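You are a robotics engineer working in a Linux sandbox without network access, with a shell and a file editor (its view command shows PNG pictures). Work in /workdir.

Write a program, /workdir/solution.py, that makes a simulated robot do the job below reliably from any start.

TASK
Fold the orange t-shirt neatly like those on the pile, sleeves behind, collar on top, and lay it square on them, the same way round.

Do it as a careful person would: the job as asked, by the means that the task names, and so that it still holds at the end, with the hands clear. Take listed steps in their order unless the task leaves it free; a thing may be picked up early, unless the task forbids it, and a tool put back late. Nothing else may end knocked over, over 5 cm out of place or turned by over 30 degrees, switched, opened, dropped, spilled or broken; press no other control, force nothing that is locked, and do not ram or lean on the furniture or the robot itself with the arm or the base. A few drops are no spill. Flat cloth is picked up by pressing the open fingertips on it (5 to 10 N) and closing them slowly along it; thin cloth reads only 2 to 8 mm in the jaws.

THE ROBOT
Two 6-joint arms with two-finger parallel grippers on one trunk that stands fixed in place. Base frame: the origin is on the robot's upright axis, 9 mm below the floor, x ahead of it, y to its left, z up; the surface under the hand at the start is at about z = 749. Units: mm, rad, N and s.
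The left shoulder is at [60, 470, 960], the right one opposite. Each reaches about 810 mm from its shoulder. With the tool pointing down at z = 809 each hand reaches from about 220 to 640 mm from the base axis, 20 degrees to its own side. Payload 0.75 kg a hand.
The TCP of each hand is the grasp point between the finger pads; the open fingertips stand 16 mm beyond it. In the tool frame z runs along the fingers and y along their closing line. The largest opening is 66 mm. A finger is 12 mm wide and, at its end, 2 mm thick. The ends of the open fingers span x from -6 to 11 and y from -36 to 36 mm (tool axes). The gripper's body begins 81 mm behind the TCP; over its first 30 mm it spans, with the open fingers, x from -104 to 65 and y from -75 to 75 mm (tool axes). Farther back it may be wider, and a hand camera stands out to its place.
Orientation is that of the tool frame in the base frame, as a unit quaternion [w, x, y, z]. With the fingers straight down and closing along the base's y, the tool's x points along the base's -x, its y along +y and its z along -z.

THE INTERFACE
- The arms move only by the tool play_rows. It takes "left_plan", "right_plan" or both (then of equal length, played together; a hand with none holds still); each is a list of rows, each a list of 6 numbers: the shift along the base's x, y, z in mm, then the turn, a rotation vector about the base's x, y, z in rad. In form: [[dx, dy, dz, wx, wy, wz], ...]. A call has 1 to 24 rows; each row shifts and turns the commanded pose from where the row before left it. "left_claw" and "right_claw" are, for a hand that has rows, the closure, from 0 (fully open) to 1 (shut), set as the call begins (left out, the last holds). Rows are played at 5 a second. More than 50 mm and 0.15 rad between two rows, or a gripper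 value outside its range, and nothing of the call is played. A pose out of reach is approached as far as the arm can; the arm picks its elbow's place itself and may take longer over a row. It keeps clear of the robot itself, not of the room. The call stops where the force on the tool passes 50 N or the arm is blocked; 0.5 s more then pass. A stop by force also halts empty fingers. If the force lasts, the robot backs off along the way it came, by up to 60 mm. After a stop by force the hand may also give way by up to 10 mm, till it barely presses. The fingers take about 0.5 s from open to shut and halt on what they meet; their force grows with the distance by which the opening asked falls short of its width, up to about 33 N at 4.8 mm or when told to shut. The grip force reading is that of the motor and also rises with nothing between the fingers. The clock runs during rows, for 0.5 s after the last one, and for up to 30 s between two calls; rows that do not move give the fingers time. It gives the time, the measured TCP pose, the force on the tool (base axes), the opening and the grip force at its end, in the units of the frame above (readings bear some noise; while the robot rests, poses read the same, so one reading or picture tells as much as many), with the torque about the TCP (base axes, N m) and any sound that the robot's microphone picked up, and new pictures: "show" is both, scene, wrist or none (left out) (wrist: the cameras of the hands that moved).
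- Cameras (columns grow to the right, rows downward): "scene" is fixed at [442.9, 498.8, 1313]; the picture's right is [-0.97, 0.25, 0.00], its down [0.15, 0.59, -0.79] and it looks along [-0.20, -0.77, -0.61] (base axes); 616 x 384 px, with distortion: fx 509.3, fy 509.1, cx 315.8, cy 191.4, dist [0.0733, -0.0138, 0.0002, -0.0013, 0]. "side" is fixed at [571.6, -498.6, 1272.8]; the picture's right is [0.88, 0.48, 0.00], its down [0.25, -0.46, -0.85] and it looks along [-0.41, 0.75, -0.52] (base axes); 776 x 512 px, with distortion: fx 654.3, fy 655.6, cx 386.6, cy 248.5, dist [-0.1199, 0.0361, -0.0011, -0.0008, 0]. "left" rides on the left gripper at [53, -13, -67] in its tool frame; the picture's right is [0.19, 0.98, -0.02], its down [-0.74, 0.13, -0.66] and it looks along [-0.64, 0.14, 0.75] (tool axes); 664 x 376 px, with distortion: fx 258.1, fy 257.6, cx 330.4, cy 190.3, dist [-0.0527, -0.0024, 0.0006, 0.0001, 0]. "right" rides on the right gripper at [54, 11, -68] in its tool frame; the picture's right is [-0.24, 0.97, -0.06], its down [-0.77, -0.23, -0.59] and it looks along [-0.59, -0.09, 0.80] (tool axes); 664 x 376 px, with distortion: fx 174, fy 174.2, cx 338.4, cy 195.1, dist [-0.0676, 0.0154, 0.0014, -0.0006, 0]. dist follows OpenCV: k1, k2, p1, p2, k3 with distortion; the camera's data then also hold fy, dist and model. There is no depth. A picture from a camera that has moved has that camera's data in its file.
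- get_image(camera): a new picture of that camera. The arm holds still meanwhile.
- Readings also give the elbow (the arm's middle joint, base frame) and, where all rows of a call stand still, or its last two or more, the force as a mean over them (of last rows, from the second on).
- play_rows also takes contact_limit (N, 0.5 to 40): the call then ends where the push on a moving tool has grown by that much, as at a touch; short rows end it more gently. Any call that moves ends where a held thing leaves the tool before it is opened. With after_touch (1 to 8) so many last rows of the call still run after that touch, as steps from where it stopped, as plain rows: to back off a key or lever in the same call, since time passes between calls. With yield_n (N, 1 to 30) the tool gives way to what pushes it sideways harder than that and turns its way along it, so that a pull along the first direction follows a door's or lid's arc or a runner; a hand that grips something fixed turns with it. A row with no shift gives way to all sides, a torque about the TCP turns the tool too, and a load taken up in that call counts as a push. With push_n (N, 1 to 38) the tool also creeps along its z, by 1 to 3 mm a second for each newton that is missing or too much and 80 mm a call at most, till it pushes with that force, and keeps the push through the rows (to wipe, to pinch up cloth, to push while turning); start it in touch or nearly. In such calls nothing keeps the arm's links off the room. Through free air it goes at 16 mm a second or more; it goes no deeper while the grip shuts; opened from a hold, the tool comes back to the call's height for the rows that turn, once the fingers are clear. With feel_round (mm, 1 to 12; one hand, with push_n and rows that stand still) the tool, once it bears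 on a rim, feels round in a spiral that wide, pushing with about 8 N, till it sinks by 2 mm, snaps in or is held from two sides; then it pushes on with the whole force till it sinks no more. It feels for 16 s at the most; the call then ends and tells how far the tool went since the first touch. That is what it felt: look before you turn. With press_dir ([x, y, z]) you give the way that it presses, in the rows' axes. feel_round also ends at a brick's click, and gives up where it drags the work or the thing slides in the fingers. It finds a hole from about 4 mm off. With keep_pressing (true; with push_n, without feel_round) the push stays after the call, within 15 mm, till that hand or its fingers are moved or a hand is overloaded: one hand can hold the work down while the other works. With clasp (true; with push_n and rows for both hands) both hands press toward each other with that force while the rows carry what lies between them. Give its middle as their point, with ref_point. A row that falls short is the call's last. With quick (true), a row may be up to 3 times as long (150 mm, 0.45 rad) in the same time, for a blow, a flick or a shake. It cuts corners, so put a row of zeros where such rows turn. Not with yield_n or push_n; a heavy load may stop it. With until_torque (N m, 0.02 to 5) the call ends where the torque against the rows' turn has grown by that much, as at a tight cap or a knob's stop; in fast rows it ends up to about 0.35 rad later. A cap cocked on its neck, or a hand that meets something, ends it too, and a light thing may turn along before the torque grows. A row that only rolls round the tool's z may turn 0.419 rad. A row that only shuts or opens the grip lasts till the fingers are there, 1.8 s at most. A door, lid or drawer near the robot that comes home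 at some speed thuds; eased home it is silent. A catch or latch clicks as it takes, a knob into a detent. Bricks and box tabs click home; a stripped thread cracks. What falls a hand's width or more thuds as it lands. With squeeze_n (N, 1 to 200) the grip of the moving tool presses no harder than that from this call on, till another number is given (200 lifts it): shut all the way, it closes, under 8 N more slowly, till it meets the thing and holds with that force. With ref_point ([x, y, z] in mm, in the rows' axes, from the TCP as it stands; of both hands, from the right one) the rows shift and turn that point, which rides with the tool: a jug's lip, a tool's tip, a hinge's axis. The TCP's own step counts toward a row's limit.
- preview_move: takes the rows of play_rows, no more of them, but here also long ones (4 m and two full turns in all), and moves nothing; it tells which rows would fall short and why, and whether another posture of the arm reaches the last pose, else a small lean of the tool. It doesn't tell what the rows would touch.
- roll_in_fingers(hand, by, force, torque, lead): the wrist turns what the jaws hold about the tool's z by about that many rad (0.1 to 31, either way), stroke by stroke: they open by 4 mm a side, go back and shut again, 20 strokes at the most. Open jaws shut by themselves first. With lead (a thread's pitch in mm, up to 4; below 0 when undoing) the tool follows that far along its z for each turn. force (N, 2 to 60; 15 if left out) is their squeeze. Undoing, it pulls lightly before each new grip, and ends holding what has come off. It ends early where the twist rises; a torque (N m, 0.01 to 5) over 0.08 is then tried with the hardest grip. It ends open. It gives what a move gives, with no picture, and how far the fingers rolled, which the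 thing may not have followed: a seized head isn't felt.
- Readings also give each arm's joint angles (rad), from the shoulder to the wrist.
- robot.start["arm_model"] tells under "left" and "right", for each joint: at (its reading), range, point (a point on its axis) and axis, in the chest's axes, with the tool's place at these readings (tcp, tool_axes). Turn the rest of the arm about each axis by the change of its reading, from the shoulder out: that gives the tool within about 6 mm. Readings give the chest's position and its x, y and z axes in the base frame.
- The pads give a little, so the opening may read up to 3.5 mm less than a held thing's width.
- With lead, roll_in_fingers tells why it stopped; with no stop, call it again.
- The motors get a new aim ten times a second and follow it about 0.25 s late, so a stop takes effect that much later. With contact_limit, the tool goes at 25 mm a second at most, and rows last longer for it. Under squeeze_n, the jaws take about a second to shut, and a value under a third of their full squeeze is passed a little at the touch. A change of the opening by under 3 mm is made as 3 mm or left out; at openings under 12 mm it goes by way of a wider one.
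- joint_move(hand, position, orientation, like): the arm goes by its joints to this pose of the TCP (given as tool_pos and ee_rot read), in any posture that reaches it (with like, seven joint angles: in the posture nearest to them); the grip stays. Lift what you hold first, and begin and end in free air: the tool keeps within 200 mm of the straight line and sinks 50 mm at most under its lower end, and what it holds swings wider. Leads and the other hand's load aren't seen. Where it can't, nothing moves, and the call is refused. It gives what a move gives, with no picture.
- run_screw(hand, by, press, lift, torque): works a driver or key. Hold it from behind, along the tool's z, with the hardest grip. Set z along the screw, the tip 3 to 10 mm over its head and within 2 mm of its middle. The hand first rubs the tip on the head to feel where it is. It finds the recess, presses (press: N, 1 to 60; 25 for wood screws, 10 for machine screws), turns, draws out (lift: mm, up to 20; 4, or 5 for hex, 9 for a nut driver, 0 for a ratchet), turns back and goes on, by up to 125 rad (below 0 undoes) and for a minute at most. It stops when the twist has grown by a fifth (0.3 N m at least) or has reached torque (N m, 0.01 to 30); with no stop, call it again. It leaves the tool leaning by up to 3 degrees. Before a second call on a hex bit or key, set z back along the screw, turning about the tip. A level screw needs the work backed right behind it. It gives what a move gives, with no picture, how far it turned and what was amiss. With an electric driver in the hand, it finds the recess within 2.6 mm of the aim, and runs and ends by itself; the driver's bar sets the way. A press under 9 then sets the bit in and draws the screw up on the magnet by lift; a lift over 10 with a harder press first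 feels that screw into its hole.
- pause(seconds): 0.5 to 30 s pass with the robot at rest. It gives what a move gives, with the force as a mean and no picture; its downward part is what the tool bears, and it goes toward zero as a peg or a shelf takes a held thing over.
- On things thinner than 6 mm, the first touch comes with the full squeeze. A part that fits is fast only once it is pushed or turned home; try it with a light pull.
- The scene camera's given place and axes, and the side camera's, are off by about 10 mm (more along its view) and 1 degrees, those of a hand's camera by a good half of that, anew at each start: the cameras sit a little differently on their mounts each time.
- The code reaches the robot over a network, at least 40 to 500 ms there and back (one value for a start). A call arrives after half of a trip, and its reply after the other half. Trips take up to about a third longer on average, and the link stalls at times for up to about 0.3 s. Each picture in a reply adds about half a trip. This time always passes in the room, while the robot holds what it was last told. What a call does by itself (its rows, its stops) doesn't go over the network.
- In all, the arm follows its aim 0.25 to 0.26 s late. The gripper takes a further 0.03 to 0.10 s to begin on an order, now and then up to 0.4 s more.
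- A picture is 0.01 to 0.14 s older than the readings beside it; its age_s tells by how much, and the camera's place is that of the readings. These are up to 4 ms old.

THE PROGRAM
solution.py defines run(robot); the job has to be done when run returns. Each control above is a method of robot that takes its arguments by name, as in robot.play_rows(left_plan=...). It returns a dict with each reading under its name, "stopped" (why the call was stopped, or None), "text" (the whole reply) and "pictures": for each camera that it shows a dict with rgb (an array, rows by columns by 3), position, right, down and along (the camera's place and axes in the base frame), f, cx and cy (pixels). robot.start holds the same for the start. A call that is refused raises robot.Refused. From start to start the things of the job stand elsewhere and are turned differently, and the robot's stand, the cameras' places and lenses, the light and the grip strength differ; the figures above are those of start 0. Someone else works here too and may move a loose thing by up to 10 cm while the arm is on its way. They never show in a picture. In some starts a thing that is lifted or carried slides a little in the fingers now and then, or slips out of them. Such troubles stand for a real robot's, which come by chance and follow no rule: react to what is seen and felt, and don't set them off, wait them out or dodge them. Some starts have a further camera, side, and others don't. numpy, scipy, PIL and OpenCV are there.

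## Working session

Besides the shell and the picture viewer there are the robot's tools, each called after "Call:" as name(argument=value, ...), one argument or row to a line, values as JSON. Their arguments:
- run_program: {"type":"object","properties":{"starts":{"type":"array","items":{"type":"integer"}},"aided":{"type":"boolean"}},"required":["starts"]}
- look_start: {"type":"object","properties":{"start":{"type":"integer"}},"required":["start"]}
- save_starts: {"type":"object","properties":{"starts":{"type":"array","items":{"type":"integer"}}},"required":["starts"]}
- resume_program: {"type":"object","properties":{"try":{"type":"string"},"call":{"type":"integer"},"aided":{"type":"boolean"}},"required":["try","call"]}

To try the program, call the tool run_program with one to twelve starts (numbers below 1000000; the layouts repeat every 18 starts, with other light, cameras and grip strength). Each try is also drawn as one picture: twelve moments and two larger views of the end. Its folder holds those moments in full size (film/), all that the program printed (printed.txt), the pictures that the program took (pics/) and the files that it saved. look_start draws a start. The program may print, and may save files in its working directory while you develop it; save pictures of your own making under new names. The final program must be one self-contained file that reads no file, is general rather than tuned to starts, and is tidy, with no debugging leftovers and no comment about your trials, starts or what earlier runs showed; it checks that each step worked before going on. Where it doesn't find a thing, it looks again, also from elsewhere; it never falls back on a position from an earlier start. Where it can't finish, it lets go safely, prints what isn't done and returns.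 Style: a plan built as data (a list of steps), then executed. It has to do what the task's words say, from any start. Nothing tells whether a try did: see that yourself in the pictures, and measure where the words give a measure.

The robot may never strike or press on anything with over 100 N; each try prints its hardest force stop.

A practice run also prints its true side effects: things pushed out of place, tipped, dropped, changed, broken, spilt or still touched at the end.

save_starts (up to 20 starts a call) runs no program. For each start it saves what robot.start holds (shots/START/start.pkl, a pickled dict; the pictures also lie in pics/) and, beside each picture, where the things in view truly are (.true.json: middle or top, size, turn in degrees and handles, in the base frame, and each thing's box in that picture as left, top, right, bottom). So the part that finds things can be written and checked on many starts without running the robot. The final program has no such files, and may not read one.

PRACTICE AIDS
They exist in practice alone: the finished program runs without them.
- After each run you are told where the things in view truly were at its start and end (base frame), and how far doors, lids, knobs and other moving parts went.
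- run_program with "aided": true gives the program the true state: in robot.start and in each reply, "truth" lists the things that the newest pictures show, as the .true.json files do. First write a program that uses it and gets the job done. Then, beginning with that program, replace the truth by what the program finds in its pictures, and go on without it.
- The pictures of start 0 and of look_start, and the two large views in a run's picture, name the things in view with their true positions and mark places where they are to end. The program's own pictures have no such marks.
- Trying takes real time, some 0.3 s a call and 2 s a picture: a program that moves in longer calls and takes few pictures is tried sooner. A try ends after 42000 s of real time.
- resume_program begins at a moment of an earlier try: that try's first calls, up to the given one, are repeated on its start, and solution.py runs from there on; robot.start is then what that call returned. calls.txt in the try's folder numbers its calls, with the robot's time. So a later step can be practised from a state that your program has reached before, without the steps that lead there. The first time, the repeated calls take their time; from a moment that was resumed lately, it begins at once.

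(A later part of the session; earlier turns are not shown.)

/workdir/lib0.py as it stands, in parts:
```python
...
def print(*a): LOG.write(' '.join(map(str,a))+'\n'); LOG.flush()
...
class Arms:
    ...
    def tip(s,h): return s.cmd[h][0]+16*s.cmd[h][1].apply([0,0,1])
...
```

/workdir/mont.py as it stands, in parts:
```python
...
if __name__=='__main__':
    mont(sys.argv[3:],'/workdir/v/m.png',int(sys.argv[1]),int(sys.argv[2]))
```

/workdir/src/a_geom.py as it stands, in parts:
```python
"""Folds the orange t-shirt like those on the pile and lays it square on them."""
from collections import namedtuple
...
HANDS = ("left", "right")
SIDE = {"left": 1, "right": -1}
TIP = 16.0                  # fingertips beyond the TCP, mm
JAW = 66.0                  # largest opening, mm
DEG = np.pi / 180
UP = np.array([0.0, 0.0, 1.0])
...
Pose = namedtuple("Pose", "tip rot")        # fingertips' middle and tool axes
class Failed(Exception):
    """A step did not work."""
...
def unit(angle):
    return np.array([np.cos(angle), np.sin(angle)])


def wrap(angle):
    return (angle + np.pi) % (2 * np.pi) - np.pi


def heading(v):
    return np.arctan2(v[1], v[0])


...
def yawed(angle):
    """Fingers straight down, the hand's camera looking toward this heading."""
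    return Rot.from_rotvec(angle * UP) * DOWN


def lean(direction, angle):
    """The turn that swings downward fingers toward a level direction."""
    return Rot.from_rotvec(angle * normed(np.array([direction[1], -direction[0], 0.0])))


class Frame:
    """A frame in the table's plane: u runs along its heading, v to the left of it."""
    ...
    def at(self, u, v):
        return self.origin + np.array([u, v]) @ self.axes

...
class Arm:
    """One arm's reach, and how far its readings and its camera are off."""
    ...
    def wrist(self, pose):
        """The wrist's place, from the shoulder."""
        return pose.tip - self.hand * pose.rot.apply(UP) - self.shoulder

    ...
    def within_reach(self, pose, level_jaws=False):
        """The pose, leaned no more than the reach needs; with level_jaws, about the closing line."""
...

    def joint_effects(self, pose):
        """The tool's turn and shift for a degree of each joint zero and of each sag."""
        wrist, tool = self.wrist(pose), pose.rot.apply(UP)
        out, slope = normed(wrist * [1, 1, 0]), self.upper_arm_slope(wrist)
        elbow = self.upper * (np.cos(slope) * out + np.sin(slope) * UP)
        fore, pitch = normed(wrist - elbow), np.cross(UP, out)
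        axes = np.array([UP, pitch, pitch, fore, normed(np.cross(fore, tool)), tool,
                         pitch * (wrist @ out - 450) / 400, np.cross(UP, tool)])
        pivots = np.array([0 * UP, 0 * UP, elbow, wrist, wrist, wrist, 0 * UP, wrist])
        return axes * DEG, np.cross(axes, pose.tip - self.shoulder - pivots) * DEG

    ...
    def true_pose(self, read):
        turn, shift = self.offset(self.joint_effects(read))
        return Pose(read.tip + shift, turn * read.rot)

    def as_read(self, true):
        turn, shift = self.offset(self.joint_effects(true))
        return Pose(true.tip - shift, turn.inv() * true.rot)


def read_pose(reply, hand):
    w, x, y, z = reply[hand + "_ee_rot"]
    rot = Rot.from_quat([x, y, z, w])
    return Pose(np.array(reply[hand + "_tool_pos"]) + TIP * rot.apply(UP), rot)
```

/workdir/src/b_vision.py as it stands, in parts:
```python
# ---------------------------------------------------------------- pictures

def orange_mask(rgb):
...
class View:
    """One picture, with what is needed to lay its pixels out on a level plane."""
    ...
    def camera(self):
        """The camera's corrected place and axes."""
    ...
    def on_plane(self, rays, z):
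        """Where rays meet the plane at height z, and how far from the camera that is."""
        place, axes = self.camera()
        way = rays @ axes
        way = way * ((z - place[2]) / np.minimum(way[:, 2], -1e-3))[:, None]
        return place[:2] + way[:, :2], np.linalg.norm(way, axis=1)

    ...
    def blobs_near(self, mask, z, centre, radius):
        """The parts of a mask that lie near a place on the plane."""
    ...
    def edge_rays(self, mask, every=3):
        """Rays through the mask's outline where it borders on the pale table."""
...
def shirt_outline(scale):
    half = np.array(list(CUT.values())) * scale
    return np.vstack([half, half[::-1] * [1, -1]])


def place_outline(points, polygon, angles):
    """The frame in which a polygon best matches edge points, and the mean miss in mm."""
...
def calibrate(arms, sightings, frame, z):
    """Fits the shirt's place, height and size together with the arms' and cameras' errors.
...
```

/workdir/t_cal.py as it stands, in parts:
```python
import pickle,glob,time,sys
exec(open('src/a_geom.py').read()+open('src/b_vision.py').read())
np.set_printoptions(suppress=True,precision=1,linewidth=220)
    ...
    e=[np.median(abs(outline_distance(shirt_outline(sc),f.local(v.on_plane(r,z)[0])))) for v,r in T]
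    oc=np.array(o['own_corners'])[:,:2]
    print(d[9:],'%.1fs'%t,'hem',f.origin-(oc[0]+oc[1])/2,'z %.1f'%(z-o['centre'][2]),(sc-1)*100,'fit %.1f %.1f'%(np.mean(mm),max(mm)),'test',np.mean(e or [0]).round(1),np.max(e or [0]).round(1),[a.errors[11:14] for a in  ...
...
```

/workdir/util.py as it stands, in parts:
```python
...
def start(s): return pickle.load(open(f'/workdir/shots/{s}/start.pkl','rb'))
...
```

```bash
cd /workdir && cat > src/c_motion.py <<'E'
# ---------------------------------------------------------------- motion

class Stopped(Failed):
    """The robot ended a move early."""


class Hands:
    """Moves the hands through true poses and keeps the newest readings."""

    NO_TRIM = Pose(np.zeros(3), Rot.identity())

    def __init__(self, robot):
        self.robot, self.reply = robot, robot.start
        self.arms = {hand: Arm(robot.start, hand) for hand in HANDS}
        self.sent = {hand: read_pose(robot.start, hand) for hand in HANDS}
        self.aim = {hand: self.pose(hand) for hand in HANDS}
        self.trim = {hand: self.NO_TRIM for hand in HANDS}      # makes up for the soft joints

    def pose(self, hand):
        return self.arms[hand].true_pose(read_pose(self.reply, hand))

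    def opening(self, hand):
        return self.reply[hand + "_grip_width"]

    def push(self, hand):
        return self.reply[hand + "_contact_force"][2]

    def views(self):
        return [View(name, picture, self.arms[name], read_pose(self.reply, name)) if name in HANDS
                else View(name, picture) for name, picture in self.reply["pictures"].items()]

    def rows_to(self, poses, pace):
        """Rows that take each hand on to its pose, equally many for all."""
        steps = {}
        for hand, pose in poses.items():
            arm, trim, old = self.arms[hand], self.trim[hand], self.sent[hand]
            self.aim[hand] = arm.within_reach(pose)
            read = arm.as_read(self.aim[hand])
            new = self.sent[hand] = Pose(read.tip + trim.tip, trim.rot * read.rot)
            shift = new.tip - old.tip - TIP * (new.rot.apply(UP) - old.rot.apply(UP))
            steps[hand] = np.r_[shift, (new.rot * old.rot.inv()).as_rotvec()]
        count = 1 + int(max(max(np.linalg.norm(step[:3]) / pace, np.linalg.norm(step[3:]) / 0.14)
                            for step in steps.values()))
        return [{hand: (step / count).tolist() for hand, step in steps.items()}] * count

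    def follow(self, paths, opening=None, pace=45, hold=0, show="none"):
        """Plays a list of poses for each hand, setting the opening (mm) as it begins."""
        rows = [row for poses in zip(*paths.values()) for row in self.rows_to(dict(zip(paths, poses)), pace)]
        rows += [{hand: [0.0] * 6 for hand in paths}] * hold
        claws = {} if opening is None else {hand + "_claw": 1 - opening / JAW for hand in paths}
        for first in range(0, len(rows), 24):
            plans = {hand + "_plan": [row[hand] for row in rows[first:first + 24]] for hand in paths}
            self.reply = self.robot.play_rows(show=show if first + 24 >= len(rows) else "none",
                                              **plans, **claws)
            if self.reply["stopped"]:
                for hand in paths:
                    self.sent[hand], self.aim[hand] = read_pose(self.reply, hand), self.pose(hand)
                    self.trim[hand] = self.NO_TRIM
                raise Stopped(self.reply["stopped"])

    def go(self, poses, **how):
        self.follow({hand: [pose] for hand, pose in poses.items()}, **how)

    def shift(self, hands, by=(0, 0, 0), **how):
        self.go({hand: Pose(self.aim[hand].tip + by, self.aim[hand].rot) for hand in hands}, **how)

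    def swing(self, poses, **how):
        """Goes through free air, turning each wrist the way round that its range allows."""
        paths = {}
        for hand, pose in poses.items():
            first, last = (self.arms[hand].spell(end) for end in (self.aim[hand], pose))
            paths[hand] = [Pose(x[:3], Rot.from_rotvec(x[3:6]) * yawed(x[6]))
                           for x in np.linspace(first, last, 4)[1:]]
            self.trim[hand] = self.NO_TRIM
        self.follow(paths, **how)

    def true_up(self, hands, axes=(1, 1, 0)):
        """From the next move on, makes up for how far the hands now rest from their aims."""
        for hand in hands:
            aim, pose, trim = self.aim[hand], self.pose(hand), self.trim[hand]
            shift = trim.tip + 0.7 * (aim.tip - pose.tip) * axes
            turn = trim.rot.as_rotvec() + 0.8 * (aim.rot * pose.rot.inv()).as_rotvec()
            self.trim[hand] = Pose(np.clip(shift, -20, 20), Rot.from_rotvec(np.clip(turn, -0.08, 0.08)))

    def press(self, hands, depth, force):
        """Sinks the hands by about depth, then on until each pushes with about this force."""
        sink = {hand: depth for hand in hands}
        for _ in range(7):
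            self.go({hand: Pose(self.aim[hand].tip - sink[hand] * UP, self.aim[hand].rot)
                     for hand in sink}, pace=16)
            missing = {hand: force - self.push(hand) for hand in hands}
            sink = {hand: np.clip(0.8 * lack, -6, 6) for hand, lack in missing.items() if not -6 < lack < 2}
            if not sink:
                return
        raise Failed("the fingers found no surface to press on")


E
python - <<'E'
s=open('/workdir/src/a_geom.py').read()
s=s.replace('''    def joint_effects(self, pose):''','''    def spell(self, pose):
        """A pose as place, lean and heading, the heading within half a turn of the arm's."""
        fingers = pose.rot.apply(UP)
        tilt = lean(fingers, np.arccos(np.clip(-fingers[2], -1, 1)))
        azimuth = heading(self.wrist(pose))
        yaw = heading((tilt.inv() * pose.rot).apply([-1, 0, 0]))
        return np.r_[pose.tip, tilt.as_rotvec(), azimuth + wrap(yaw - azimuth)]

    def joint_effects(self, pose):''')
open('/workdir/src/a_geom.py','w').write(s)
E
cat > dev.py <<'E'
# ---- development harness (never part of the final program)
import pickle, base64, time, zlib
np.set_printoptions(suppress=True, precision=1, linewidth=220)
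LOG = open('log.txt', 'w')
def log(*a): LOG.write(' '.join(map(str, a)) + '\n'); LOG.flush()
TRUTH = {}; CALLS = [0]; T0 = time.time()
class Spy:
    def __init__(s, robot):
        s.r = robot; s.start = robot.start; s.note(s.start)
    def note(s, r):
        for o in r.get('truth', []): TRUTH[o['name']] = o
    def __getattr__(s, name):
        def call(**k):
            r = getattr(s.r, name)(**k); CALLS[0] += 1; s.note(r); return r
        return call
_follow = Hands.follow
def follow(s, paths, **how):
    import sys
    f = sys._getframe(1); names = []
    while f and len(names) < 3: names.append(f.f_code.co_name); f = f.f_back
    try: _follow(s, paths, **how)
    finally:
        r = s.reply
        for h in paths:
            p = s.pose(h); a = s.aim[h]
            log(CALLS[0], '<'.join(n for n in names if n != 'go')[:24], h[0], 't', r['clock'], 'aim', a.tip.round(0), 'err', p.tip - a.tip, 'rot', (p.rot * a.rot.inv()).as_rotvec() / DEG,
                'z', (100 * a.rot.apply(UP)).round(), 'F', r[h + '_contact_force'], 'w', r[h + '_grip_width'], r['stopped'] or '',
                [l[:160] for l in r['text'].split('\n') if 'short' in l] or '', round(time.time() - T0))
Hands.follow = follow
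def snap(H, tag, z):
    out = {}
    for v in H.views():
        place, axes = v.camera(); out[v.name] = dict(v.picture, position=place, right=axes[0], down=axes[1], along=axes[2])
    pickle.dump((out, dict(TRUTH), z), open('look_%s.pkl' % tag, 'wb'))
    o = TRUTH.get('orange t-shirt')
    if o: log('   SHIRT', tag, {k: o[k] for k in o if k not in ('name', 'box')})
    return o
def unpack(s): return pickle.loads(zlib.decompress(base64.b64decode(s)))
E
cat > mk2.py <<'E'
import pickle,base64,zlib
exec(open('src/a_geom.py').read()+open('src/b_vision.py').read())
out={}
for n in (2,15,3,14):
    data=pickle.load(open('runs/005_start%d/cal.pkl'%n,'rb')); st=data[0][0]
    arms={h:Arm(st,h) for h in HANDS}; S=[]; T={}
    for r,t in data[:15]:
        T.update(t)
        for c,p in r['pictures'].items():
            v=View(c,p,arms[c],read_pose(r,c)) if c in arms else View(c,p)
            ry=v.edge_rays(v.blobs_near(orange_mask(v.rgb),742,(460,60),380),6)
            if len(ry)>20: S.append((v,ry))
    f,m=place_outline(np.vstack([v.on_plane(r,742)[0] for v,r in S]),shirt_outline(1),np.arange(0,360,45)*DEG)
    f,z,sc,mm=calibrate(arms.values(),S,f,742)
    o=T['orange t-shirt']; oc=np.array(o['own_corners'])[:,:2]
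    off=f.origin-(oc[0]+oc[1])/2
    print(n,off,z-o['centre'][2],sc,T['folded blue kids t-shirt'])
    out[n]=dict(start={k:v for k,v in st.items() if k not in('pictures','truth')},errors={h:arms[h].errors.tolist() for h in HANDS},z=float(z),off=off.tolist(),truth=T)
open('state2.py','w').write("STATE=unpack('%s')\n"%base64.b64encode(zlib.compress(pickle.dumps(out))).decode())
E
python mk2.py; wc -c state2.py; for s in 15 3 14; do tail -4 runs/004_start$s/log.txt | cut -c1-400; done
```

```text
2 [-1.47315833 -2.81833549] -2.3289821258362053 [1.01483438 1.00375932] {'name': 'folded blue kids t-shirt', 'centre': [395.0, -358.0, 763.0], 'corners': [[310.0, -463.0, 765.0], [509.0, -418.0, 769.0], [448.0, -242.0, 770.0], [265.0, -332.0, 766.0]], 'top_z': 773.0}
15 [ 1.1407418  -2.47308335] -0.3594786700889472 [0.9990339  0.99507715] {'name': 'folded blue kids t-shirt', 'centre': [615.0, -296.0, 771.0], 'corners': [[568.0, -422.0, 773.0], [742.0, -316.0, 776.0], [628.0, -168.0, 778.0], [483.0, -312.0, 774.0]], 'top_z': 781.0}
3 [-6.45243862 -4.39026947] 0.057746501270457884 [1.00912728 1.0017247 ] {'name': 'folded blue kids t-shirt', 'centre': [487.0, -297.0, 778.0], 'corners': [[406.0, -405.0, 780.0], [603.0, -353.0, 783.0], [536.0, -179.0, 784.0], [356.0, -275.0, 780.0]], 'top_z': 788.0}
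14 [ 1.47397059 -0.05004197] 2.185055098875864 [1.00714364 1.00068205] {'name': 'folded blue kids t-shirt', 'centre': [450.0, -352.0, 772.0], 'corners': [[485.0, -476.0, 777.0], [571.0, -312.0, 778.0], [380.0, -239.0, 774.0], [315.0, -363.0, 774.0]], 'top_z': 782.0}
7593 state2.py
26 swing l t 53.6 cmd [ 330.  312. 1071.] err [-0.2 -2.4 -4.6] rot [ 0.1  1.8 -0. ] z [ 0.02 -0.21 -0.98] F [-0.2, -0.6, -3.1] w 65.6   601
26 swing r t 53.6 cmd [ 330. -148. 1071.] err [-1.2  1.5 -7. ] rot [-1.1  2.7  0.6] z [ 0.02  0.21 -0.98] F [-0.2, -0.3, -3.1] w 65.9   601
   SHIRT 4 {'centre': [341.0, 89.0, 747.0], 'corners': [[438.0, -139.0, 748.0], [435.0, 284.0, 744.0], [261.0, 287.0, 746.0], [227.0, -135.0, 745.0]], 'top_z': 773.0, 'own_corners': [[383.0, -133.0, 762.0], [265.0, -140.0, 753.0], [361.0, 184.0, 758.0], [322.0, 195.0, 773.0]], 'lies_open': 0.57, 'neck': [353.0, 290.0, 742.0]}
frame [ 345.50363941 -137.96736604    1.56374757]
26 swing l t 71.5 cmd [ 330.  312. 1078.] err [-5.3 -0.7 -4.1] rot [-0.2  2.4  0.4] z [ 0.01 -0.21 -0.98] F [-0.9, -0.2, -1.4] w 65.8   888
26 swing r t 71.5 cmd [ 330. -148. 1078.] err [-1.1  5.5 -8.7] rot [-1.   2.4  0.5] z [ 0.01  0.21 -0.98] F [0.1, 0.1, -2.5] w 65.8   888
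   SHIRT 4 {'centre': [340.0, 87.0, 755.0], 'corners': [[436.0, -142.0, 761.0], [428.0, 284.0, 751.0], [256.0, 285.0, 757.0], [236.0, -138.0, 752.0]], 'top_z': 787.0, 'own_corners': [[381.0, -139.0, 767.0], [278.0, -143.0, 759.0], [354.0, 190.0, 765.0], [309.0, 192.0, 782.0]], 'lies_open': 0.56, 'neck': [346.0, 289.0, 749.0]}
frame [ 344.50047805 -138.37425532    1.57335097]
26 swing l t 51.6 cmd [ 330.  314. 1072.] err [-2.5  0.4 -1. ] rot [-0.4  1.4  0.1] z [ 0.02 -0.21 -0.98] F [-4.2, 1.7, -2.6] w 65.9   571
26 swing r t 51.6 cmd [ 330. -146. 1072.] err [-2.1  1.6 -6.8] rot [-1.1  2.3  0.2] z [ 0.02  0.21 -0.98] F [-0.8, -0.7, -2.2] w 65.9   571
   SHIRT 4 {'centre': [343.0, 84.0, 748.0], 'corners': [[443.0, -141.0, 746.0], [449.0, 269.0, 751.0], [254.0, 277.0, 754.0], [233.0, -148.0, 747.0]], 'top_z': 779.0, 'own_corners': [[392.0, -133.0, 768.0], [272.0, -151.0, 755.0], [385.0, 177.0, 753.0], [348.0, 209.0, 767.0]], 'lies_open': 0.6, 'neck': [341.0, 284.0, 743.0]}
frame [ 352.50421923 -135.91893123    1.5629907 ]
```

```bash
cd /workdir && cat > e5lib.py <<'E'
def P3(xy,z): return np.array([xy[0],xy[1],z],float)
def setup(robot,n,err=None):
    S=STATE[n]; now=robot.start; spy=Spy(robot); spy.start=S['start']
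    H=Hands(spy); H.reply=now
    for h in HANDS:
        H.arms[h].errors[:]=S['errors'][h]; p=read_pose(now,h); e=np.array(err[h] if err else np.zeros(6),float)
        H.sent[h]=Pose(p.tip-e[:3],Rot.from_rotvec(-e[3:]*DEG)*p.rot); H.aim[h]=H.arms[h].true_pose(H.sent[h])
    return H,S['z']-2,np.array(S['off'])
def look(H,z,c,tag,hands=HANDS):
    goal={}
    for h in hands:
        s=SIDE[h]; tip=np.array([330,c[1]+s*200,z+300]); d=np.r_[c,z]-tip
        goal[h]=Pose(tip,lean(d,np.arctan2(np.hypot(*d[:2])+55,390)-25*DEG)*yawed(heading(d)))
    H.swing(goal,opening=66,show='both'); return snap(H,tag,z)
def slide(H,z,f,g,pts,yaw,mid=220,bulge=(0,0),opening=40,force=6):
    c0,c1=f.at(mid,0),g.at(mid,0); da=wrap(g.angle-f.angle)
    def W(h,t,zz):
        a=f.angle+t*da; q=Frame(c0+(c1-c0)*t+np.sin(np.pi*t)*np.array(bulge)-mid*unit(a),a)
        return H.arms[h].within_reach(Pose(P3(q.at(*pts[h]),zz),yawed(yaw[h]+(t-1)*da)),True)
    H.swing({h:W(h,0,z+60) for h in pts},opening=opening); H.true_up(pts)
    H.press(pts,58,force); zz={h:H.aim[h].tip[2] for h in pts}
    H.follow({h:[W(h,t,zz[h]) for t in np.linspace(0,1,17)[1:]] for h in pts})
    H.shift(pts,(0,0,70))
def crossfold(H,z,f,off,inside=35,w=50,vv=55,top=215):
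    def W(h,xy,zz,a,tilt=0):
        s=SIDE[h]; side=s*unit(a+np.pi/2)
        return Pose(P3(xy+vv*side,zz),lean(-unit(a),tilt)*lean(-side,15*DEG)*yawed(a+s*np.pi/2))
    p=f.at(inside-w/2,0)
    H.swing({h:W(h,p,z+50,f.angle) for h in HANDS},opening=w,show='both'); H.true_up(HANDS)
    H.press(HANDS,54,8)
    H.shift(HANDS,(0,0,1),opening=0,hold=2,show='both')
    back=np.array([255,p[1]])
    H.follow({h:[W(h,p+(back-p)*t*t,z+top*t,f.angle) for t in (.25,.5,.75,1)] for h in HANDS},pace=28,show='both')
    o=snap(H,'held',z)
    neck=np.array(o['neck'][:2])+off; a=heading(neck-back); end=neck-22*unit(a)
    def arc(h,t): return W(h,back+(end-back)*np.sin(t),z+28+(top-28)*np.cos(t),a)
    T=np.linspace(0,np.pi/2,13)[1:]
    H.follow({h:[arc(h,t) for t in T[:6]] for h in HANDS},show='both')
    H.follow({h:[arc(h,t) for t in T[6:]] for h in HANDS},show='both')
    H.shift(HANDS,opening=22,hold=1)
    H.follow({h:[W(h,end+25*unit(a),z+45,a),W(h,end+30*unit(a),z+110,a)] for h in HANDS},pace=20)
    return Frame(neck-214*unit(a),a)
def carry(H,z,f,pile,tilt=40,w=56,gap=8,tilt2=40):
    h='right'; R=[h]
    def W(u,dz,t): return Pose(P3(f.at(u,0),z+dz),lean(unit(f.angle),t*DEG)*yawed(f.angle+np.pi/2))
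    c,s=np.cos(tilt*DEG),np.sin(tilt*DEG)
    H.swing({'left':Pose(np.array([330,330,z+300]),yawed(-1.4)),h:W(-gap-10+w/2*c,w/2*s+40,tilt)},opening=w,show='both'); H.true_up(R)
    H.press(R,42,4)
    H.shift(R,P3(unit(f.angle)*(gap+10+15),0),pace=15,show='both'); H.robot.get_image(camera='left')
    H.shift(R,(0,0,0),opening=0,hold=2,show='both'); H.robot.get_image(camera='left')
    T=np.linspace(0,1,11)[1:]
    H.follow({h:[W(30+150*(1-np.cos(t*np.pi/2)),20+280*np.sin(t*np.pi/2)**1.3,tilt*(1-t)) for t in T]},show='both'); snap(H,'hang',z); H.robot.get_image(camera='left')
    def V(u,dz,t): return Pose(P3(pile.at(u,0),z+41+dz),lean(unit(pile.angle),t*DEG)*yawed(pile.angle-np.pi/2))
    H.swing({h:V(270,260,10)},pace=30,show='both'); snap(H,'over',z)
    H.follow({h:[V(260,195,10),V(160,120,25)]},pace=25,show='both'); H.robot.get_image(camera='left')
    H.follow({h:[V(70,40,tilt2),V(22,18,tilt2)]},pace=25,show='both'); snap(H,'laid',z); H.robot.get_image(camera='left')
    H.shift(R,opening=30,hold=1)
    H.follow({h:[V(-15,28,tilt2),V(-25,90,tilt2)]},pace=15)
    H.swing({h:Pose(P3(pile.at(40,0),z+260),yawed(pile.angle))},opening=66,show='both'); snap(H,'end',z); H.robot.get_image(camera='left')
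E
cat > e5.py <<'E'
def run(robot):
    H,z,off=setup(robot,2,{'left':[-2.8,-0.1,0.8,-0.4,1.9,0.1],'right':[-1.2,2.6,-8.8,-1.2,2.4,0.3]})
    pile=Frame((283,-399),19*DEG)
    H.swing({'right':Pose(P3(pile.at(40,0),z+260),yawed(pile.angle))},opening=66,show='both'); snap(H,'pile',z)
    f=Frame(np.array([346,-137])+off,88.5*DEG); g=Frame((270,0),0)
    slide(H,z,f,g,{'left':(290,45),'right':(80,-45)},{'left':-40*DEG,'right':10*DEG},bulge=(0,25))
    o=look(H,z,g.at(220,0),'turned')
    c=np.array(o['corners'])[:,:2]; c=c[np.argsort(c[:,0])]; hem=c[:2].mean(0)
    f=Frame(hem+off,heading(np.array(o['neck'][:2])-hem)); log(f.origin,f.angle/DEG)
    f=crossfold(H,z,f,off)
    o=look(H,z,f.at(110,0),'folded')
    c=np.array(o['corners'])[:,:2]; c=c[np.argsort(c[:,0])]; hem=c[:2].mean(0)
    f=Frame(hem+off,heading(np.array(o['neck'][:2])-hem)); log(f.origin,f.angle/DEG)
    carry(H,z,f,pile)
E
cat src/a_geom.py src/b_vision.py src/c_motion.py dev.py state2.py e5lib.py e5.py > solution.py
cat > mock.py <<'E'
"""Kinematic stand-in for the robot: finds plain coding errors before a slow run."""
import pickle,numpy as np,sys,os
from scipy.spatial.transform import Rotation as Rot
class Mock:
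    class Refused(Exception): pass
    def __init__(s,st): s.start=st; s.r=dict(st)
    def get_image(s,camera): return {'pictures':{camera:s.start['pictures'][camera]}}
    def play_rows(s,**k):
        r=dict(s.r); r['stopped']=None; r['text']=''
        for h in('left','right'):
            if h+'_plan' not in k: continue
            assert 1<=len(k[h+'_plan'])<=24
            q=r[h+'_ee_rot']; R=Rot.from_quat(list(q[1:])+[q[0]]); p=np.array(r[h+'_tool_pos'])
            for row in k[h+'_plan']:
                assert np.linalg.norm(row[:3])<50 and np.linalg.norm(row[3:])<.15
                p=p+row[:3]; R=Rot.from_rotvec(row[3:])*R
            q=R.as_quat(); r[h+'_ee_rot']=[q[3],*q[:3]]; r[h+'_tool_pos']=p.tolist(); n=len(k[h+'_plan'])
            r[h+'_contact_force']=[0,0,round(max(0,float(736-(p+16*R.apply([0,0,1]))[2])),1)]
            if h+'_claw' in k: assert 0<=k[h+'_claw']<=1; r[h+'_grip_width']=max(3,66*(1-k[h+'_claw']))
        r['clock']=round(r['clock']+.7+n*.2,1); s.r=r; return r
if __name__=='__main__':
    st=pickle.load(open('runs/005_start2/cal.pkl','rb'))[0][0]; src=open('solution.py').read(); os.makedirs('/tmp/mock',exist_ok=True); os.chdir('/tmp/mock')
    g={}; exec(compile(src,'/workdir/solution.py','exec'),g); g['run'](Mock(st))
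E
python mock.py; tail -5 /tmp/mock/log.txt | cut -c1-200
```

```text
   SHIRT laid {'centre': [434.0, 71.0, 735.0], 'corners': [[569.0, -172.0, 736.0], [528.0, 331.0, 736.0], [190.0, 218.0, 735.0], [217.0, -114.0, 735.0]], 'top_z': 741.0, 'own_corners': [[217.0, -114.0
34 shift<carry r t 64.9 aim [ 304. -392.  790.] err [-0.7  3.6 -9.4] rot [1.1 1.7 1.8] z [ 61.  21. -77.] F [0, 0, 0] w 30.000000000000004   0
35 carry<run<<module> r t 67.0 aim [ 259. -407.  862.] err [ -1.9  -3.4 -13.2] rot [-0.6  2.5  0.7] z [ 61.  21. -77.] F [0, 0, 0] w 30.000000000000004   0
36 swing<carry<run r t 70.7 aim [ 321. -386.  991.] err [ -0.9   2.4 -10.3] rot [-2.1  1.8  0.4] z [   0.    0. -100.] F [0, 0, 0] w 66.0   0
   SHIRT end {'centre': [434.0, 71.0, 735.0], 'corners': [[569.0, -172.0, 736.0], [528.0, 331.0, 736.0], [190.0, 218.0, 735.0], [217.0, -114.0, 735.0]], 'top_z': 741.0, 'own_corners': [[217.0, -114.0,
```

Call:
resume_program(
  try="004_start2",
  call=26,
  aided=true,
)

```text
start 2: the program ran to its end; ended at 118 s after 34 calls; force stops 0; side effects: none; picture: runs/006_start2/film.png
truly, at the start (base frame, mm): orange t-shirt middle [434.0, 71.0, 735.0], its own corners (two of the hem, then the upper outer ends) [[217.0, -114.0, 735.0], [190.0, 218.0, 735.0], [528.0, 331.0, 736.0], [569.0, -172.0, 736.0]], the middle of its top edge [636.0, 87.0, 734.0], 100% lying open; folded blue kids t-shirt middle [395.0, -358.0, 763.0]
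truly, at the end (base frame, mm): orange t-shirt middle [383.0, -356.0, 791.0], its own corners (two of the hem, then the upper outer ends) [[472.0, -246.0, 765.0], [507.0, -450.0, 758.0], [390.0, -312.0, 801.0], [397.0, -405.0, 777.0]], the middle of its top edge [495.0, -314.0, 774.0], 26% lying open; folded blue kids t-shirt middle [395.0, -358.0, 762.0]; folded teal kids t-shirt middle [387.0, -355.0, 743.0]
truly, parts that move: socket switch turns from -7 (shut) to 7 (open) degrees: -7 at the start, -7 to -7 on the way, -7 at the end
```

View /workdir/runs/006_start2/film.png

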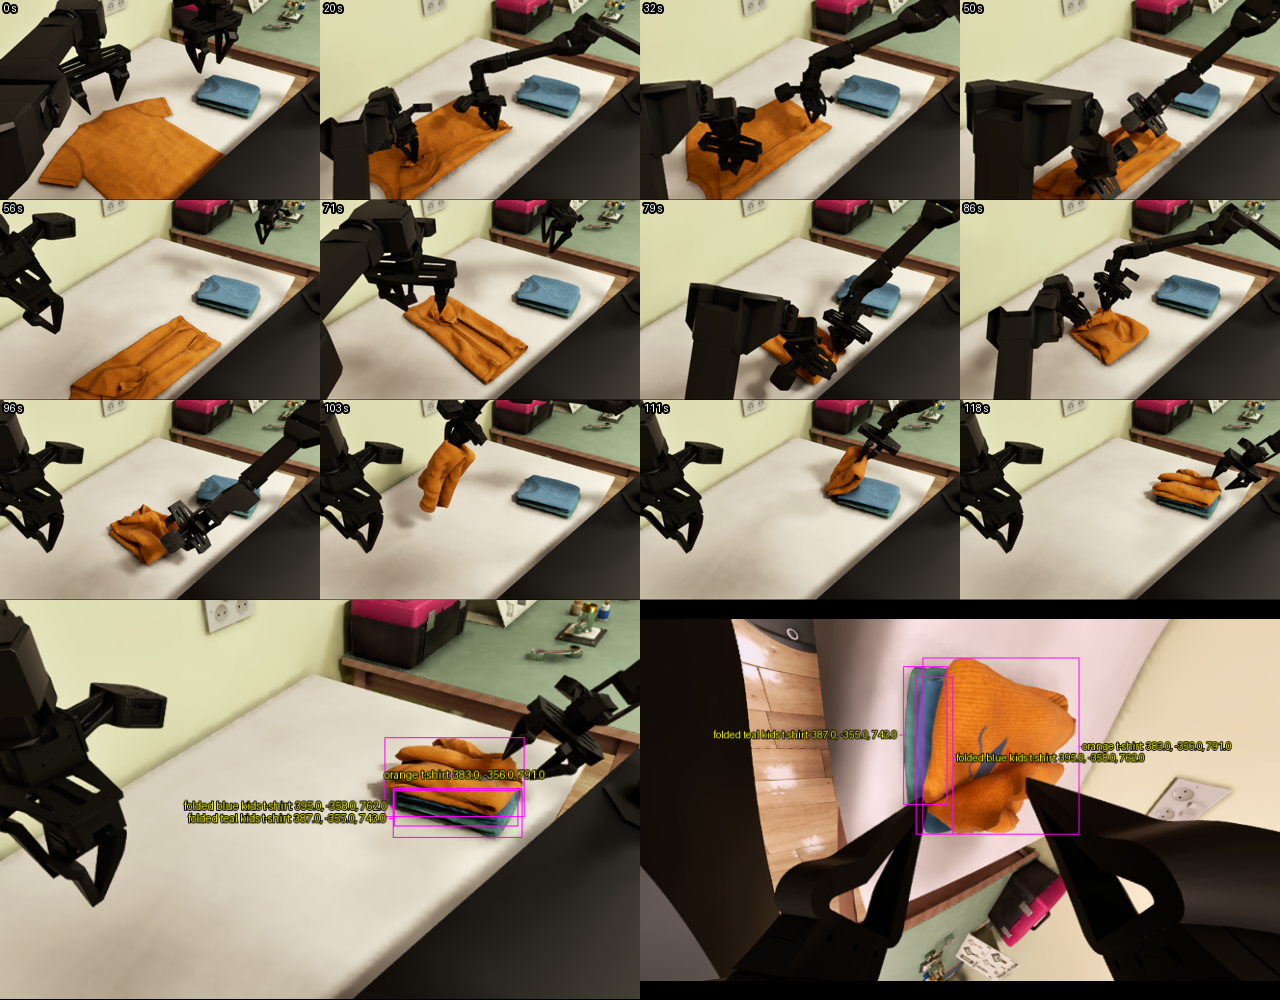

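```bash
cd /workdir; cut -c1-330 runs/006_start2/log.txt | sed -E 's/\. / /g; s/\.\]/]/g; s/ +/ /g'; ls runs/006_start2/pics | grep png | tr '\n' ' '
```

```text
1 swing<run<<module> r t 56.1 aim [ 321 -386 991] err [-1.1 2.8 4.7] rot [0.9 0.8 0.2] z [ 0 0 -100] F [4.9, 2.6, 0.2] w 65.9 288
 SHIRT pile {'centre': [351.0, 89.0, 740.0], 'corners': [[435.0, -138.0, 747.0], [439.0, 283.0, 736.0], [267.0, 286.0, 742.0], [255.0, -137.0, 735.0]], 'top_z': 768.0, 'own_corners': [[380.0, -133.0, 743.0], [308.0, -128.0, 757.0], [393.0, 192.0, 752.0], [335.0, 191.0, 767.0]], 'lies_open': 0.53, 'neck': [358.0, 289.0, 734.0]}
2 swing<slide<run l t 60.3 aim [307 151 791] err [-3.8 5.9 1.4] rot [ 1.2 -0.6 -0.5] z [ 0 0 -100] F [-3.5, 3.9, 0.6] w 39.6 290
2 swing<slide<run r t 60.3 aim [392 -61 791] err [-3.5 -7.7 0.4] rot [-0.9 2.2 -1 ] z [ 0 0 -100] F [-4.8, -6.6, 1.2] w 40.0 290
3 press<slide l t 61.7 aim [307 151 733] err [-2.7 -0.5 4.8] rot [ 0.3 -0.2 0.4] z [ 0 0 -100] F [-4.1, 3.6, 5.6] w 39.6 298
3 press<slide r t 61.7 aim [392 -61 733] err [2.8 2.4 4.9] rot [ 0.5 -0.2 0.2] z [ 0 0 -100] F [1.3, 0.7, 2.6] w 40.0 298
4 press<slide r t 62.5 aim [392 -61 730] err [3.3 2.4 6.4] rot [ 0.7 -0.3 0.2] z [ 0 0 -100] F [1.2, 0.7, 3.7] w 40.0 310
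5 press<slide r t 63.2 aim [392 -61 728] err [3.3 2.5 7.4] rot [ 0.7 -0.3 0.2] z [ 0 0 -100] F [-0.4, -1.7, 5.4] w 40.0 323
6 slide<run<<module> l t 67.4 aim [560 45 733] err [2.5 0.2 4.4] rot [-1.5 0.6 1 ] z [ 27 -23 -93] F [-3.7, 4.2, 5.7] w 39.6 389
6 slide<run<<module> r t 67.4 aim [350 -45 728] err [ 6.2 -0.6 8.2] rot [ 1.2 -2.1 0.6] z [ 0 0 -100] F [-3.7, -8.1, 10.2] w 40.3 389
7 shift<slide l t 68.7 aim [560 45 803] err [ -4.5 4.6 -26.4] rot [0.1 2.7 0.7] z [ 27 -23 -93] F [0.8, -1.6, -3.6] w 39.6 406
7 shift<slide r t 68.7 aim [350 -45 798] err [ -1.5 -4.1 -12.1] rot [-0.4 -0.7 0.6] z [ 0 0 -100] F [-0.9, -2.1, -3.7] w 40.0 406
8 swing<look<run l t 71.1 aim [ 330 200 1031] err [ 2.7 -1.2 -1.7] rot [-0.3 0.7 0.5] z [ 15 -18 -97] F [4.4, -2.9, 1.4] w 65.5 408
8 swing<look<run r t 71.1 aim [ 330 -200 1031] err [ 0.8 2.8 -1.3] rot [ 0.2 1.4 -0.1] z [ 15 18 -97] F [3.7, 4.1, 1.9] w 65.9 408
 SHIRT turned {'centre': [497.0, 2.0, 740.0], 'corners': [[700.0, -68.0, 736.0], [682.0, 104.0, 741.0], [268.0, 87.0, 736.0], [275.0, -96.0, 746.0]], 'top_z': 768.0, 'own_corners': [[276.0, -40.0, 744.0], [278.0, 34.0, 757.0], [604.0, -36.0, 751.0], [594.0, 25.0, 768.0]], 'lies_open': 0.53, 'neck': [698.0, 15.0, 734.0]}
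[270 -7.3] 2.617796389727377
9 swing<crossfold<run l t 76.0 aim [278 48 781] err [-3.1 8.2 0.6] rot [ 2.3 -0.1 -0.4] z [ 1 -26 -97] F [-1.8, 5.8, 0.7] w 49.6 412
9 swing<crossfold<run r t 76.0 aim [283 -62 781] err [-1.8 -7.5 2.2] rot [-1.9 -0.9 -0.1] z [ -1 26 -97] F [-2.6, -5.2, 2.6] w 50.0 412
10 press<crossfold l t 77.5 aim [278 48 727] err [ 0.3 -3 8.6] rot [-0.1 -0.5 0.6] z [ 1 -26 -97] F [-2.7, 5.1, 10.5] w 49.6 420
10 press<crossfold r t 77.5 aim [283 -62 727] err [-0.9 3.8 9.8] rot [ 0.5 -0.6 -0.2] z [ -1 26 -97] F [-4.0, -5.3, 10.8] w 50.0 420
11 shift<crossfold l t 79.2 aim [278 48 728] err [ 1.9 -4.7 7.6] rot [-0.6 -0.5 0.7] z [ 1 -26 -97] F [-2.0, 3.2, 7.8] w 4.1 446
11 shift<crossfold r t 79.2 aim [283 -62 728] err [4.1 4.7 9.4] rot [ 0.8 -0.9 -0.6] z [ -1 26 -97] F [-0.4, -1.3, 7.7] w 3.0 446
12 crossfold<run<<module> l t 81.7 aim [252 48 946] err [ 1.7 -1.6 -12.6] rot [1.7 0.6 0.7] z [ 1 -26 -97] F [0.8, 0.2, -2.6] w 4.1 471
12 crossfold<run<<module> r t 81.7 aim [258 -62 946] err [ 0.4 0.6 -10.8] rot [-1.3 0.6 -0.5] z [ -1 26 -97] F [0.5, -0.3, -3.8] w 3.0 471
 SHIRT held {'centre': [375.0, -5.0, 788.0], 'corners': [[554.0, -81.0, 737.0], [542.0, 89.0, 743.0], [233.0, 60.0, 943.0], [227.0, -69.0, 937.0]], 'top_z': 958.0, 'own_corners': [[260.0, -37.0, 954.0], [253.0, 33.0, 958.0], [459.0, -46.0, 751.0], [450.0, 16.0, 768.0]], 'lies_open': 0.41, 'neck': [555.0, 1.0, 734.0]}
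13 crossfold<run<<module> l t 83.8 aim [450 51 891] err [-3.8 -3.4 -4.1] rot [0.6 0.6 0.6] z [ 0 -26 -97] F [-7.2, 6.0, -1.2] w 4.1 487
13 crossfold<run<<module> r t 83.8 aim [451 -59 891] err [-4.7 4 -2.5] rot [-0.6 0.7 -0.4] z [ -0 26 -97] F [-5.7, -4.3, -0.4] w 3.0 487
14 crossfold<run<<module> l t 85.7 aim [531 53 759] err [-3.3 -7.3 -1 ] rot [-0.1 0.4 0.5] z [ 6 -30 -95] F [1.7, -1.9, 1.5] w 4.1 505
14 crossfold<run<<module> r t 85.7 aim [532 -57 759] err [-3.2 5.4 1.7] rot [ 0.1 -0 -0.6] z [ 5 30 -95] F [1.5, 1.4, 1.3] w 3.0 505
15 shift<crossfold l t 87.0 aim [531 53 759] err [-4.1 -6.4 -2.1] rot [0 0.5 0.4] z [ 6 -30 -95] F [-4.5, 3.1, 1.7] w 21.8 516
15 shift<crossfold r t 87.0 aim [532 -57 759] err [-3 5.7 1.7] rot [ 0.1 -0.1 -0.5] z [ 5 30 -95] F [0.9, 1.7, 1.9] w 21.8 516
16 crossfold<run<<module> l t 88.9 aim [561 53 841] err [ -7.5 -5.3 -21.7] rot [1.1 1.5 0.1] z [ 16 -37 -91] F [4.2, -4.4, -2.0] w 21.8 531
16 crossfold<run<<module> r t 88.9 aim [562 -57 841] err [ -7.6 3.9 -23.5] rot [-1.4 2.1 -0.2] z [ 16 37 -91] F [3.3, 3.0, -2.6] w 21.8 531
17 swing<look<run l t 93.7 aim [ 330 196 1031] err [ 2.8 -0.7 -2.4] rot [-0.6 1.3 0.8] z [ 10 -17 -98] F [4.3, -3.5, 1.9] w 65.9 538
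17 swing<look<run r t 93.7 aim [ 330 -204 1031] err [ 3.3 1.1 -1.6] rot [ 0.4 1.5 -0.6] z [ 10 17 -98] F [5.3, 3.2, 3.0] w 65.9 538
 SHIRT folded {'centre': [444.0, -5.0, 746.0], 'corners': [[553.0, -82.0, 736.0], [542.0, 90.0, 741.0], [352.0, 85.0, 745.0], [360.0, -101.0, 750.0]], 'top_z': 788.0, 'own_corners': [[564.0, -35.0, 737.0], [560.0, 35.0, 738.0], [458.0, -46.0, 746.0], [451.0, 18.0, 756.0]], 'lies_open': 0.27, 'neck': [554.0, 0.0, 734.0]}
[354.5 -10.8] 2.313722497824216
18 swing<carry<run l t 96.2 aim [ 330 330 1031] err [-0 -4.1 1.9] rot [-1 1.7 0 ] z [ 0 0 -100] F [4.1, -3.5, 1.8] w 55.9 540
18 swing<carry<run r t 96.2 aim [358 -11 789] err [-1.7 -6.5 -1.2] rot [-0.5 2 0 ] z [ 64 3 -77] F [-1.2, -5.8, 2.2] w 55.9 540
19 press<carry r t 97.5 aim [358 -11 747] err [ 0.2 -0.8 4.9] rot [-0.2 -0 0.1] z [ 64 3 -77] F [-3.3, -8.6, 8.6] w 55.5 541
20 shift<carry r t 98.7 aim [391 -9 747] err [-17.2 11.4 4.9] rot [ 0.4 -0.2 1.7] z [ 64 3 -77] F [-6.9, -6.5, 7.1] w 55.9 545
22 shift<carry r t 100.6 aim [391 -9 747] err [-1.8 0.9 -0 ] rot [0 0.2 0.3] z [ 64 3 -77] F [-2.7, -5.7, 1.5] w 5.2 565
24 carry<run<<module> r t 103.3 aim [ 534 -4 1031] err [ 1.1 4.5 -15.9] rot [-1.5 1.4 0.4] z [ 45 44 -78] F [-6.9, -6.2, -2.8] w 4.8 596
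 SHIRT hang {'centre': [538.0, 7.0, 942.0], 'corners': [[490.0, -77.0, 980.0], [628.0, -15.0, 860.0], [529.0, 104.0, 865.0], [468.0, 1.0, 1010.0]], 'top_z': 1050.0, 'own_corners': [[603.0, 18.0, 828.0], [515.0, 76.0, 838.0], [551.0, -10.0, 921.0], [537.0, 55.0, 955.0]], 'lies_open': 0.13, 'neck': [578.0, 56.0, 838.0]}
26 swing<carry<run r t 108.3 aim [ 538 -311 1032] err [ -0.2 2.5 -11.6] rot [-1.4 0.9 0.7] z [ 16 6 -98] F [1.7, 0.4, -2.8] w 4.8 649
 SHIRT over {'centre': [534.0, -305.0, 945.0], 'corners': [[525.0, -407.0, 856.0], [602.0, -308.0, 1026.0], [523.0, -216.0, 1016.0], [447.0, -321.0, 882.0]], 'top_z': 1052.0, 'own_corners': [[493.0, -261.0, 806.0], [553.0, -383.0, 830.0], [536.0, -274.0, 929.0], [536.0, -350.0, 943.0]], 'lies_open': 0.11, 'neck': [513.0, -312.
27 carry<run<<module> r t 111.3 aim [ 434 -347 892] err [-1.4 -0.4 -1.8] rot [-1 0 -0.3] z [ 40 14 -91] F [6.1, 2.0, -0.7] w 4.4 696
29 carry<run<<module> r t 113.6 aim [ 304 -392 790] err [3 0.8 9.8] rot [ 0.1 -1 -0.6] z [ 61 21 -77] F [2.7, -1.0, 2.9] w 4.1 732
 SHIRT laid {'centre': [384.0, -355.0, 801.0], 'corners': [[306.0, -413.0, 840.0], [513.0, -440.0, 765.0], [477.0, -248.0, 774.0], [279.0, -300.0, 807.0]], 'top_z': 874.0, 'own_corners': [[471.0, -246.0, 765.0], [507.0, -449.0, 762.0], [390.0, -311.0, 804.0], [395.0, -405.0, 778.0]], 'lies_open': 0.25, 'neck': [495.0, -315.0, 
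31 shift<carry r t 115.0 aim [ 304 -392 790] err [0.9 0.5 8.1] rot [-0.1 -0.5 -0.4] z [ 61 21 -77] F [2.0, 0.2, 1.0] w 30.3 747
32 carry<run<<module> r t 115.9 aim [ 259 -407 862] err [ 25.6 9 -58.7] rot [ 0 -0.9 -0.6] z [ 61 21 -77] F [2.5, -0.2, -4.4] w 30.3 ["right hand out of reach, approached as far as the arm can: row 2 (row 2: the arm would meet the robot's body; short by 3.0 mm and 0.0 rad)"] 756
33 swing<carry<run r t 117.5 aim [ 321 -386 991] err [ -23.4 -20.1 -159.6] rot [ 28.2 -21.4 -68.5] z [ 0 0 -100] F [-1.8, 0.5, -0.5] w 65.9 ["right hand out of reach, approached as far as the arm can: row 4 (row 4: the arm can't take that pose from this posture; short by 8.0 mm and 0.087 rad)"] 767
 SHIRT end {'centre': [383.0, -356.0, 791.0], 'corners': [[514.0, -443.0, 763.0], [477.0, -247.0, 775.0], [274.0, -304.0, 793.0], [288.0, -414.0, 787.0]], 'top_z': 841.0, 'own_corners': [[472.0, -246.0, 765.0], [507.0, -450.0, 758.0], [390.0, -312.0, 801.0], [397.0, -405.0, 777.0]], 'lies_open': 0.26, 'neck': [495.0, -314.0, 7
035_left.png 035_right.png 035_scene.png 036_right.png 036_scene.png 045_left.png 045_right.png 045_scene.png 046_left.png 046_right.png 046_scene.png 048_left.png 048_right.png 048_scene.png 049_left.png 049_right.png 049_scene.png 050_left.png 050_right.png 050_scene.png 051_left.png 051_right.png 051_scene.png 054_left.png 054_right.png 054_scene.png 055_left.png 055_right.png 055_scene.png 057_right.png 057_scene.png 058_left.png 059_right.png 059_scene.png 060_left.png 061_right.png 061_scene.png 062_left.png 063_right.png 063_scene.png 064_right.png 064_scene.png 065_left.png 066_right.png 066_scene.png 067_left.png 070_right.png 070_scene.png 071_left.png 
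```

```bash
cd /workdir && cat > crop.py <<'E'
"""crop.py COLS W files: crops each picture round the orange cloth"""
import sys,cv2,numpy as np,os
exec(open('/workdir/src/a_geom.py').read()+open('/workdir/src/b_vision.py').read())
cols,w=int(sys.argv[1]),int(sys.argv[2]); ims=[]
for f in sys.argv[3:]:
    im=cv2.imread(f); m=orange_mask(im[...,::-1]); l,n=ndimage.label(m)
    if n:
        m=l==np.bincount(l.ravel())[1:].argmax()+1; y,x=np.nonzero(m); cx,cy=(x.min()+x.max())/2,(y.min()+y.max())/2
        s=max(np.ptp(x),np.ptp(y)*4/3)*1.25+30
    else: cx,cy,s=im.shape[1]/2,im.shape[0]/2,im.shape[1]
    k=w/s; im=cv2.warpAffine(im,np.array([[k,0,w/2-k*cx],[0,k,w*3/8-k*cy]]),(w,w*3//4),flags=cv2.INTER_CUBIC)
    p=f.split('/'); cv2.putText(im,(p[-3].split('start')[1]+':' if len(p)>2 else '')+p[-1][:-4],(3,14),0,0.45,(255,0,0),2); ims.append(im)
while len(ims)%cols: ims.append(ims[0]*0)
cv2.imwrite('/workdir/v/m.png',np.vstack([np.hstack(ims[i:i+cols]) for i in range(0,len(ims),cols)]))
E
cd runs/006_start2/pics && python /workdir/crop.py 5 300 035_right.png 036_scene.png 045_scene.png 046_right.png 048_scene.png 049_scene.png 049_left.png 050_scene.png 051_scene.png 054_left.png 054_right.png 054_scene.png 058_left.png 060_left.png 061_scene.png 063_scene.png 064_scene.png 066_scene.png 070_scene.png 070_right.png
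```

```text
(no output)
```

View /workdir/v/m.png

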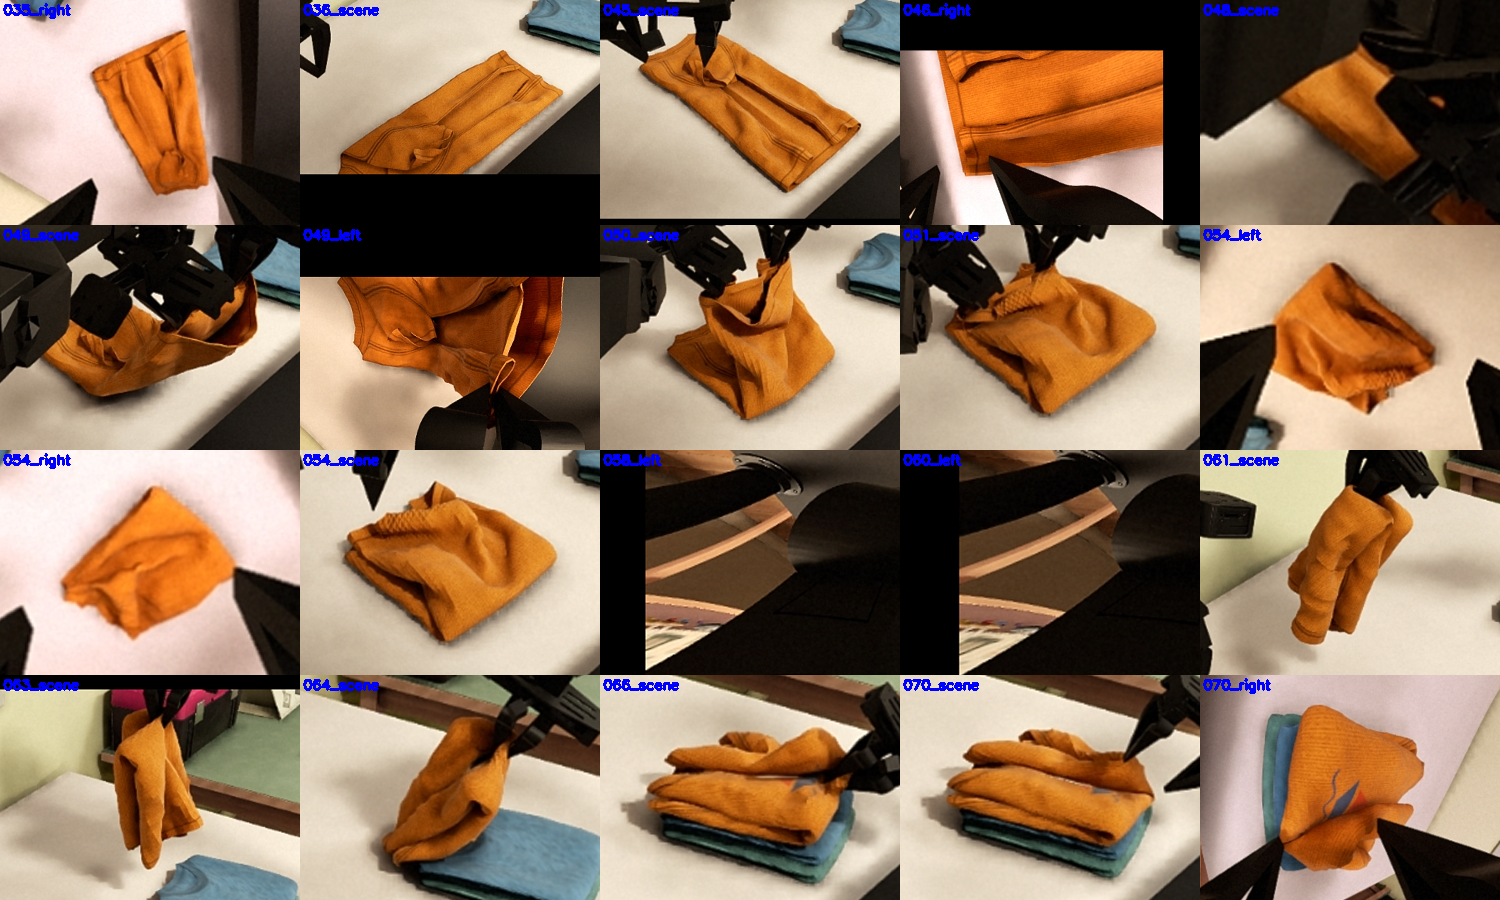

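```bash
cd /workdir/runs/006_start2/pics && python - <<'E'
import cv2,numpy as np
ims=[]
for f in ['046_right','048_right','048_left','055_right','057_right','059_right','061_right','066_right','035_right']:
    im=cv2.imread(f+'.png'); im=im[40:376,110:560] if f!='035_right' else im[0:336,110:560]; im=(255*(im/255)**0.75).astype('u1'); cv2.putText(im,f,(3,14),0,.5,(255,0,0),2); ims.append(im)
cv2.imwrite('/workdir/v/m.png',np.vstack([np.hstack(ims[i:i+3]) for i in (0,3,6)]))
E
tail -36 ../calls.txt | head -12
```

```text
25 51.2 s play_rows
26 53.6 s play_rows
27 56.1 s play_rows
28 60.3 s play_rows
29 61.7 s play_rows
30 62.5 s play_rows
31 63.2 s play_rows
32 67.4 s play_rows
33 68.7 s play_rows
34 71.1 s play_rows
35 76.0 s play_rows
36 77.5 s play_rows
```

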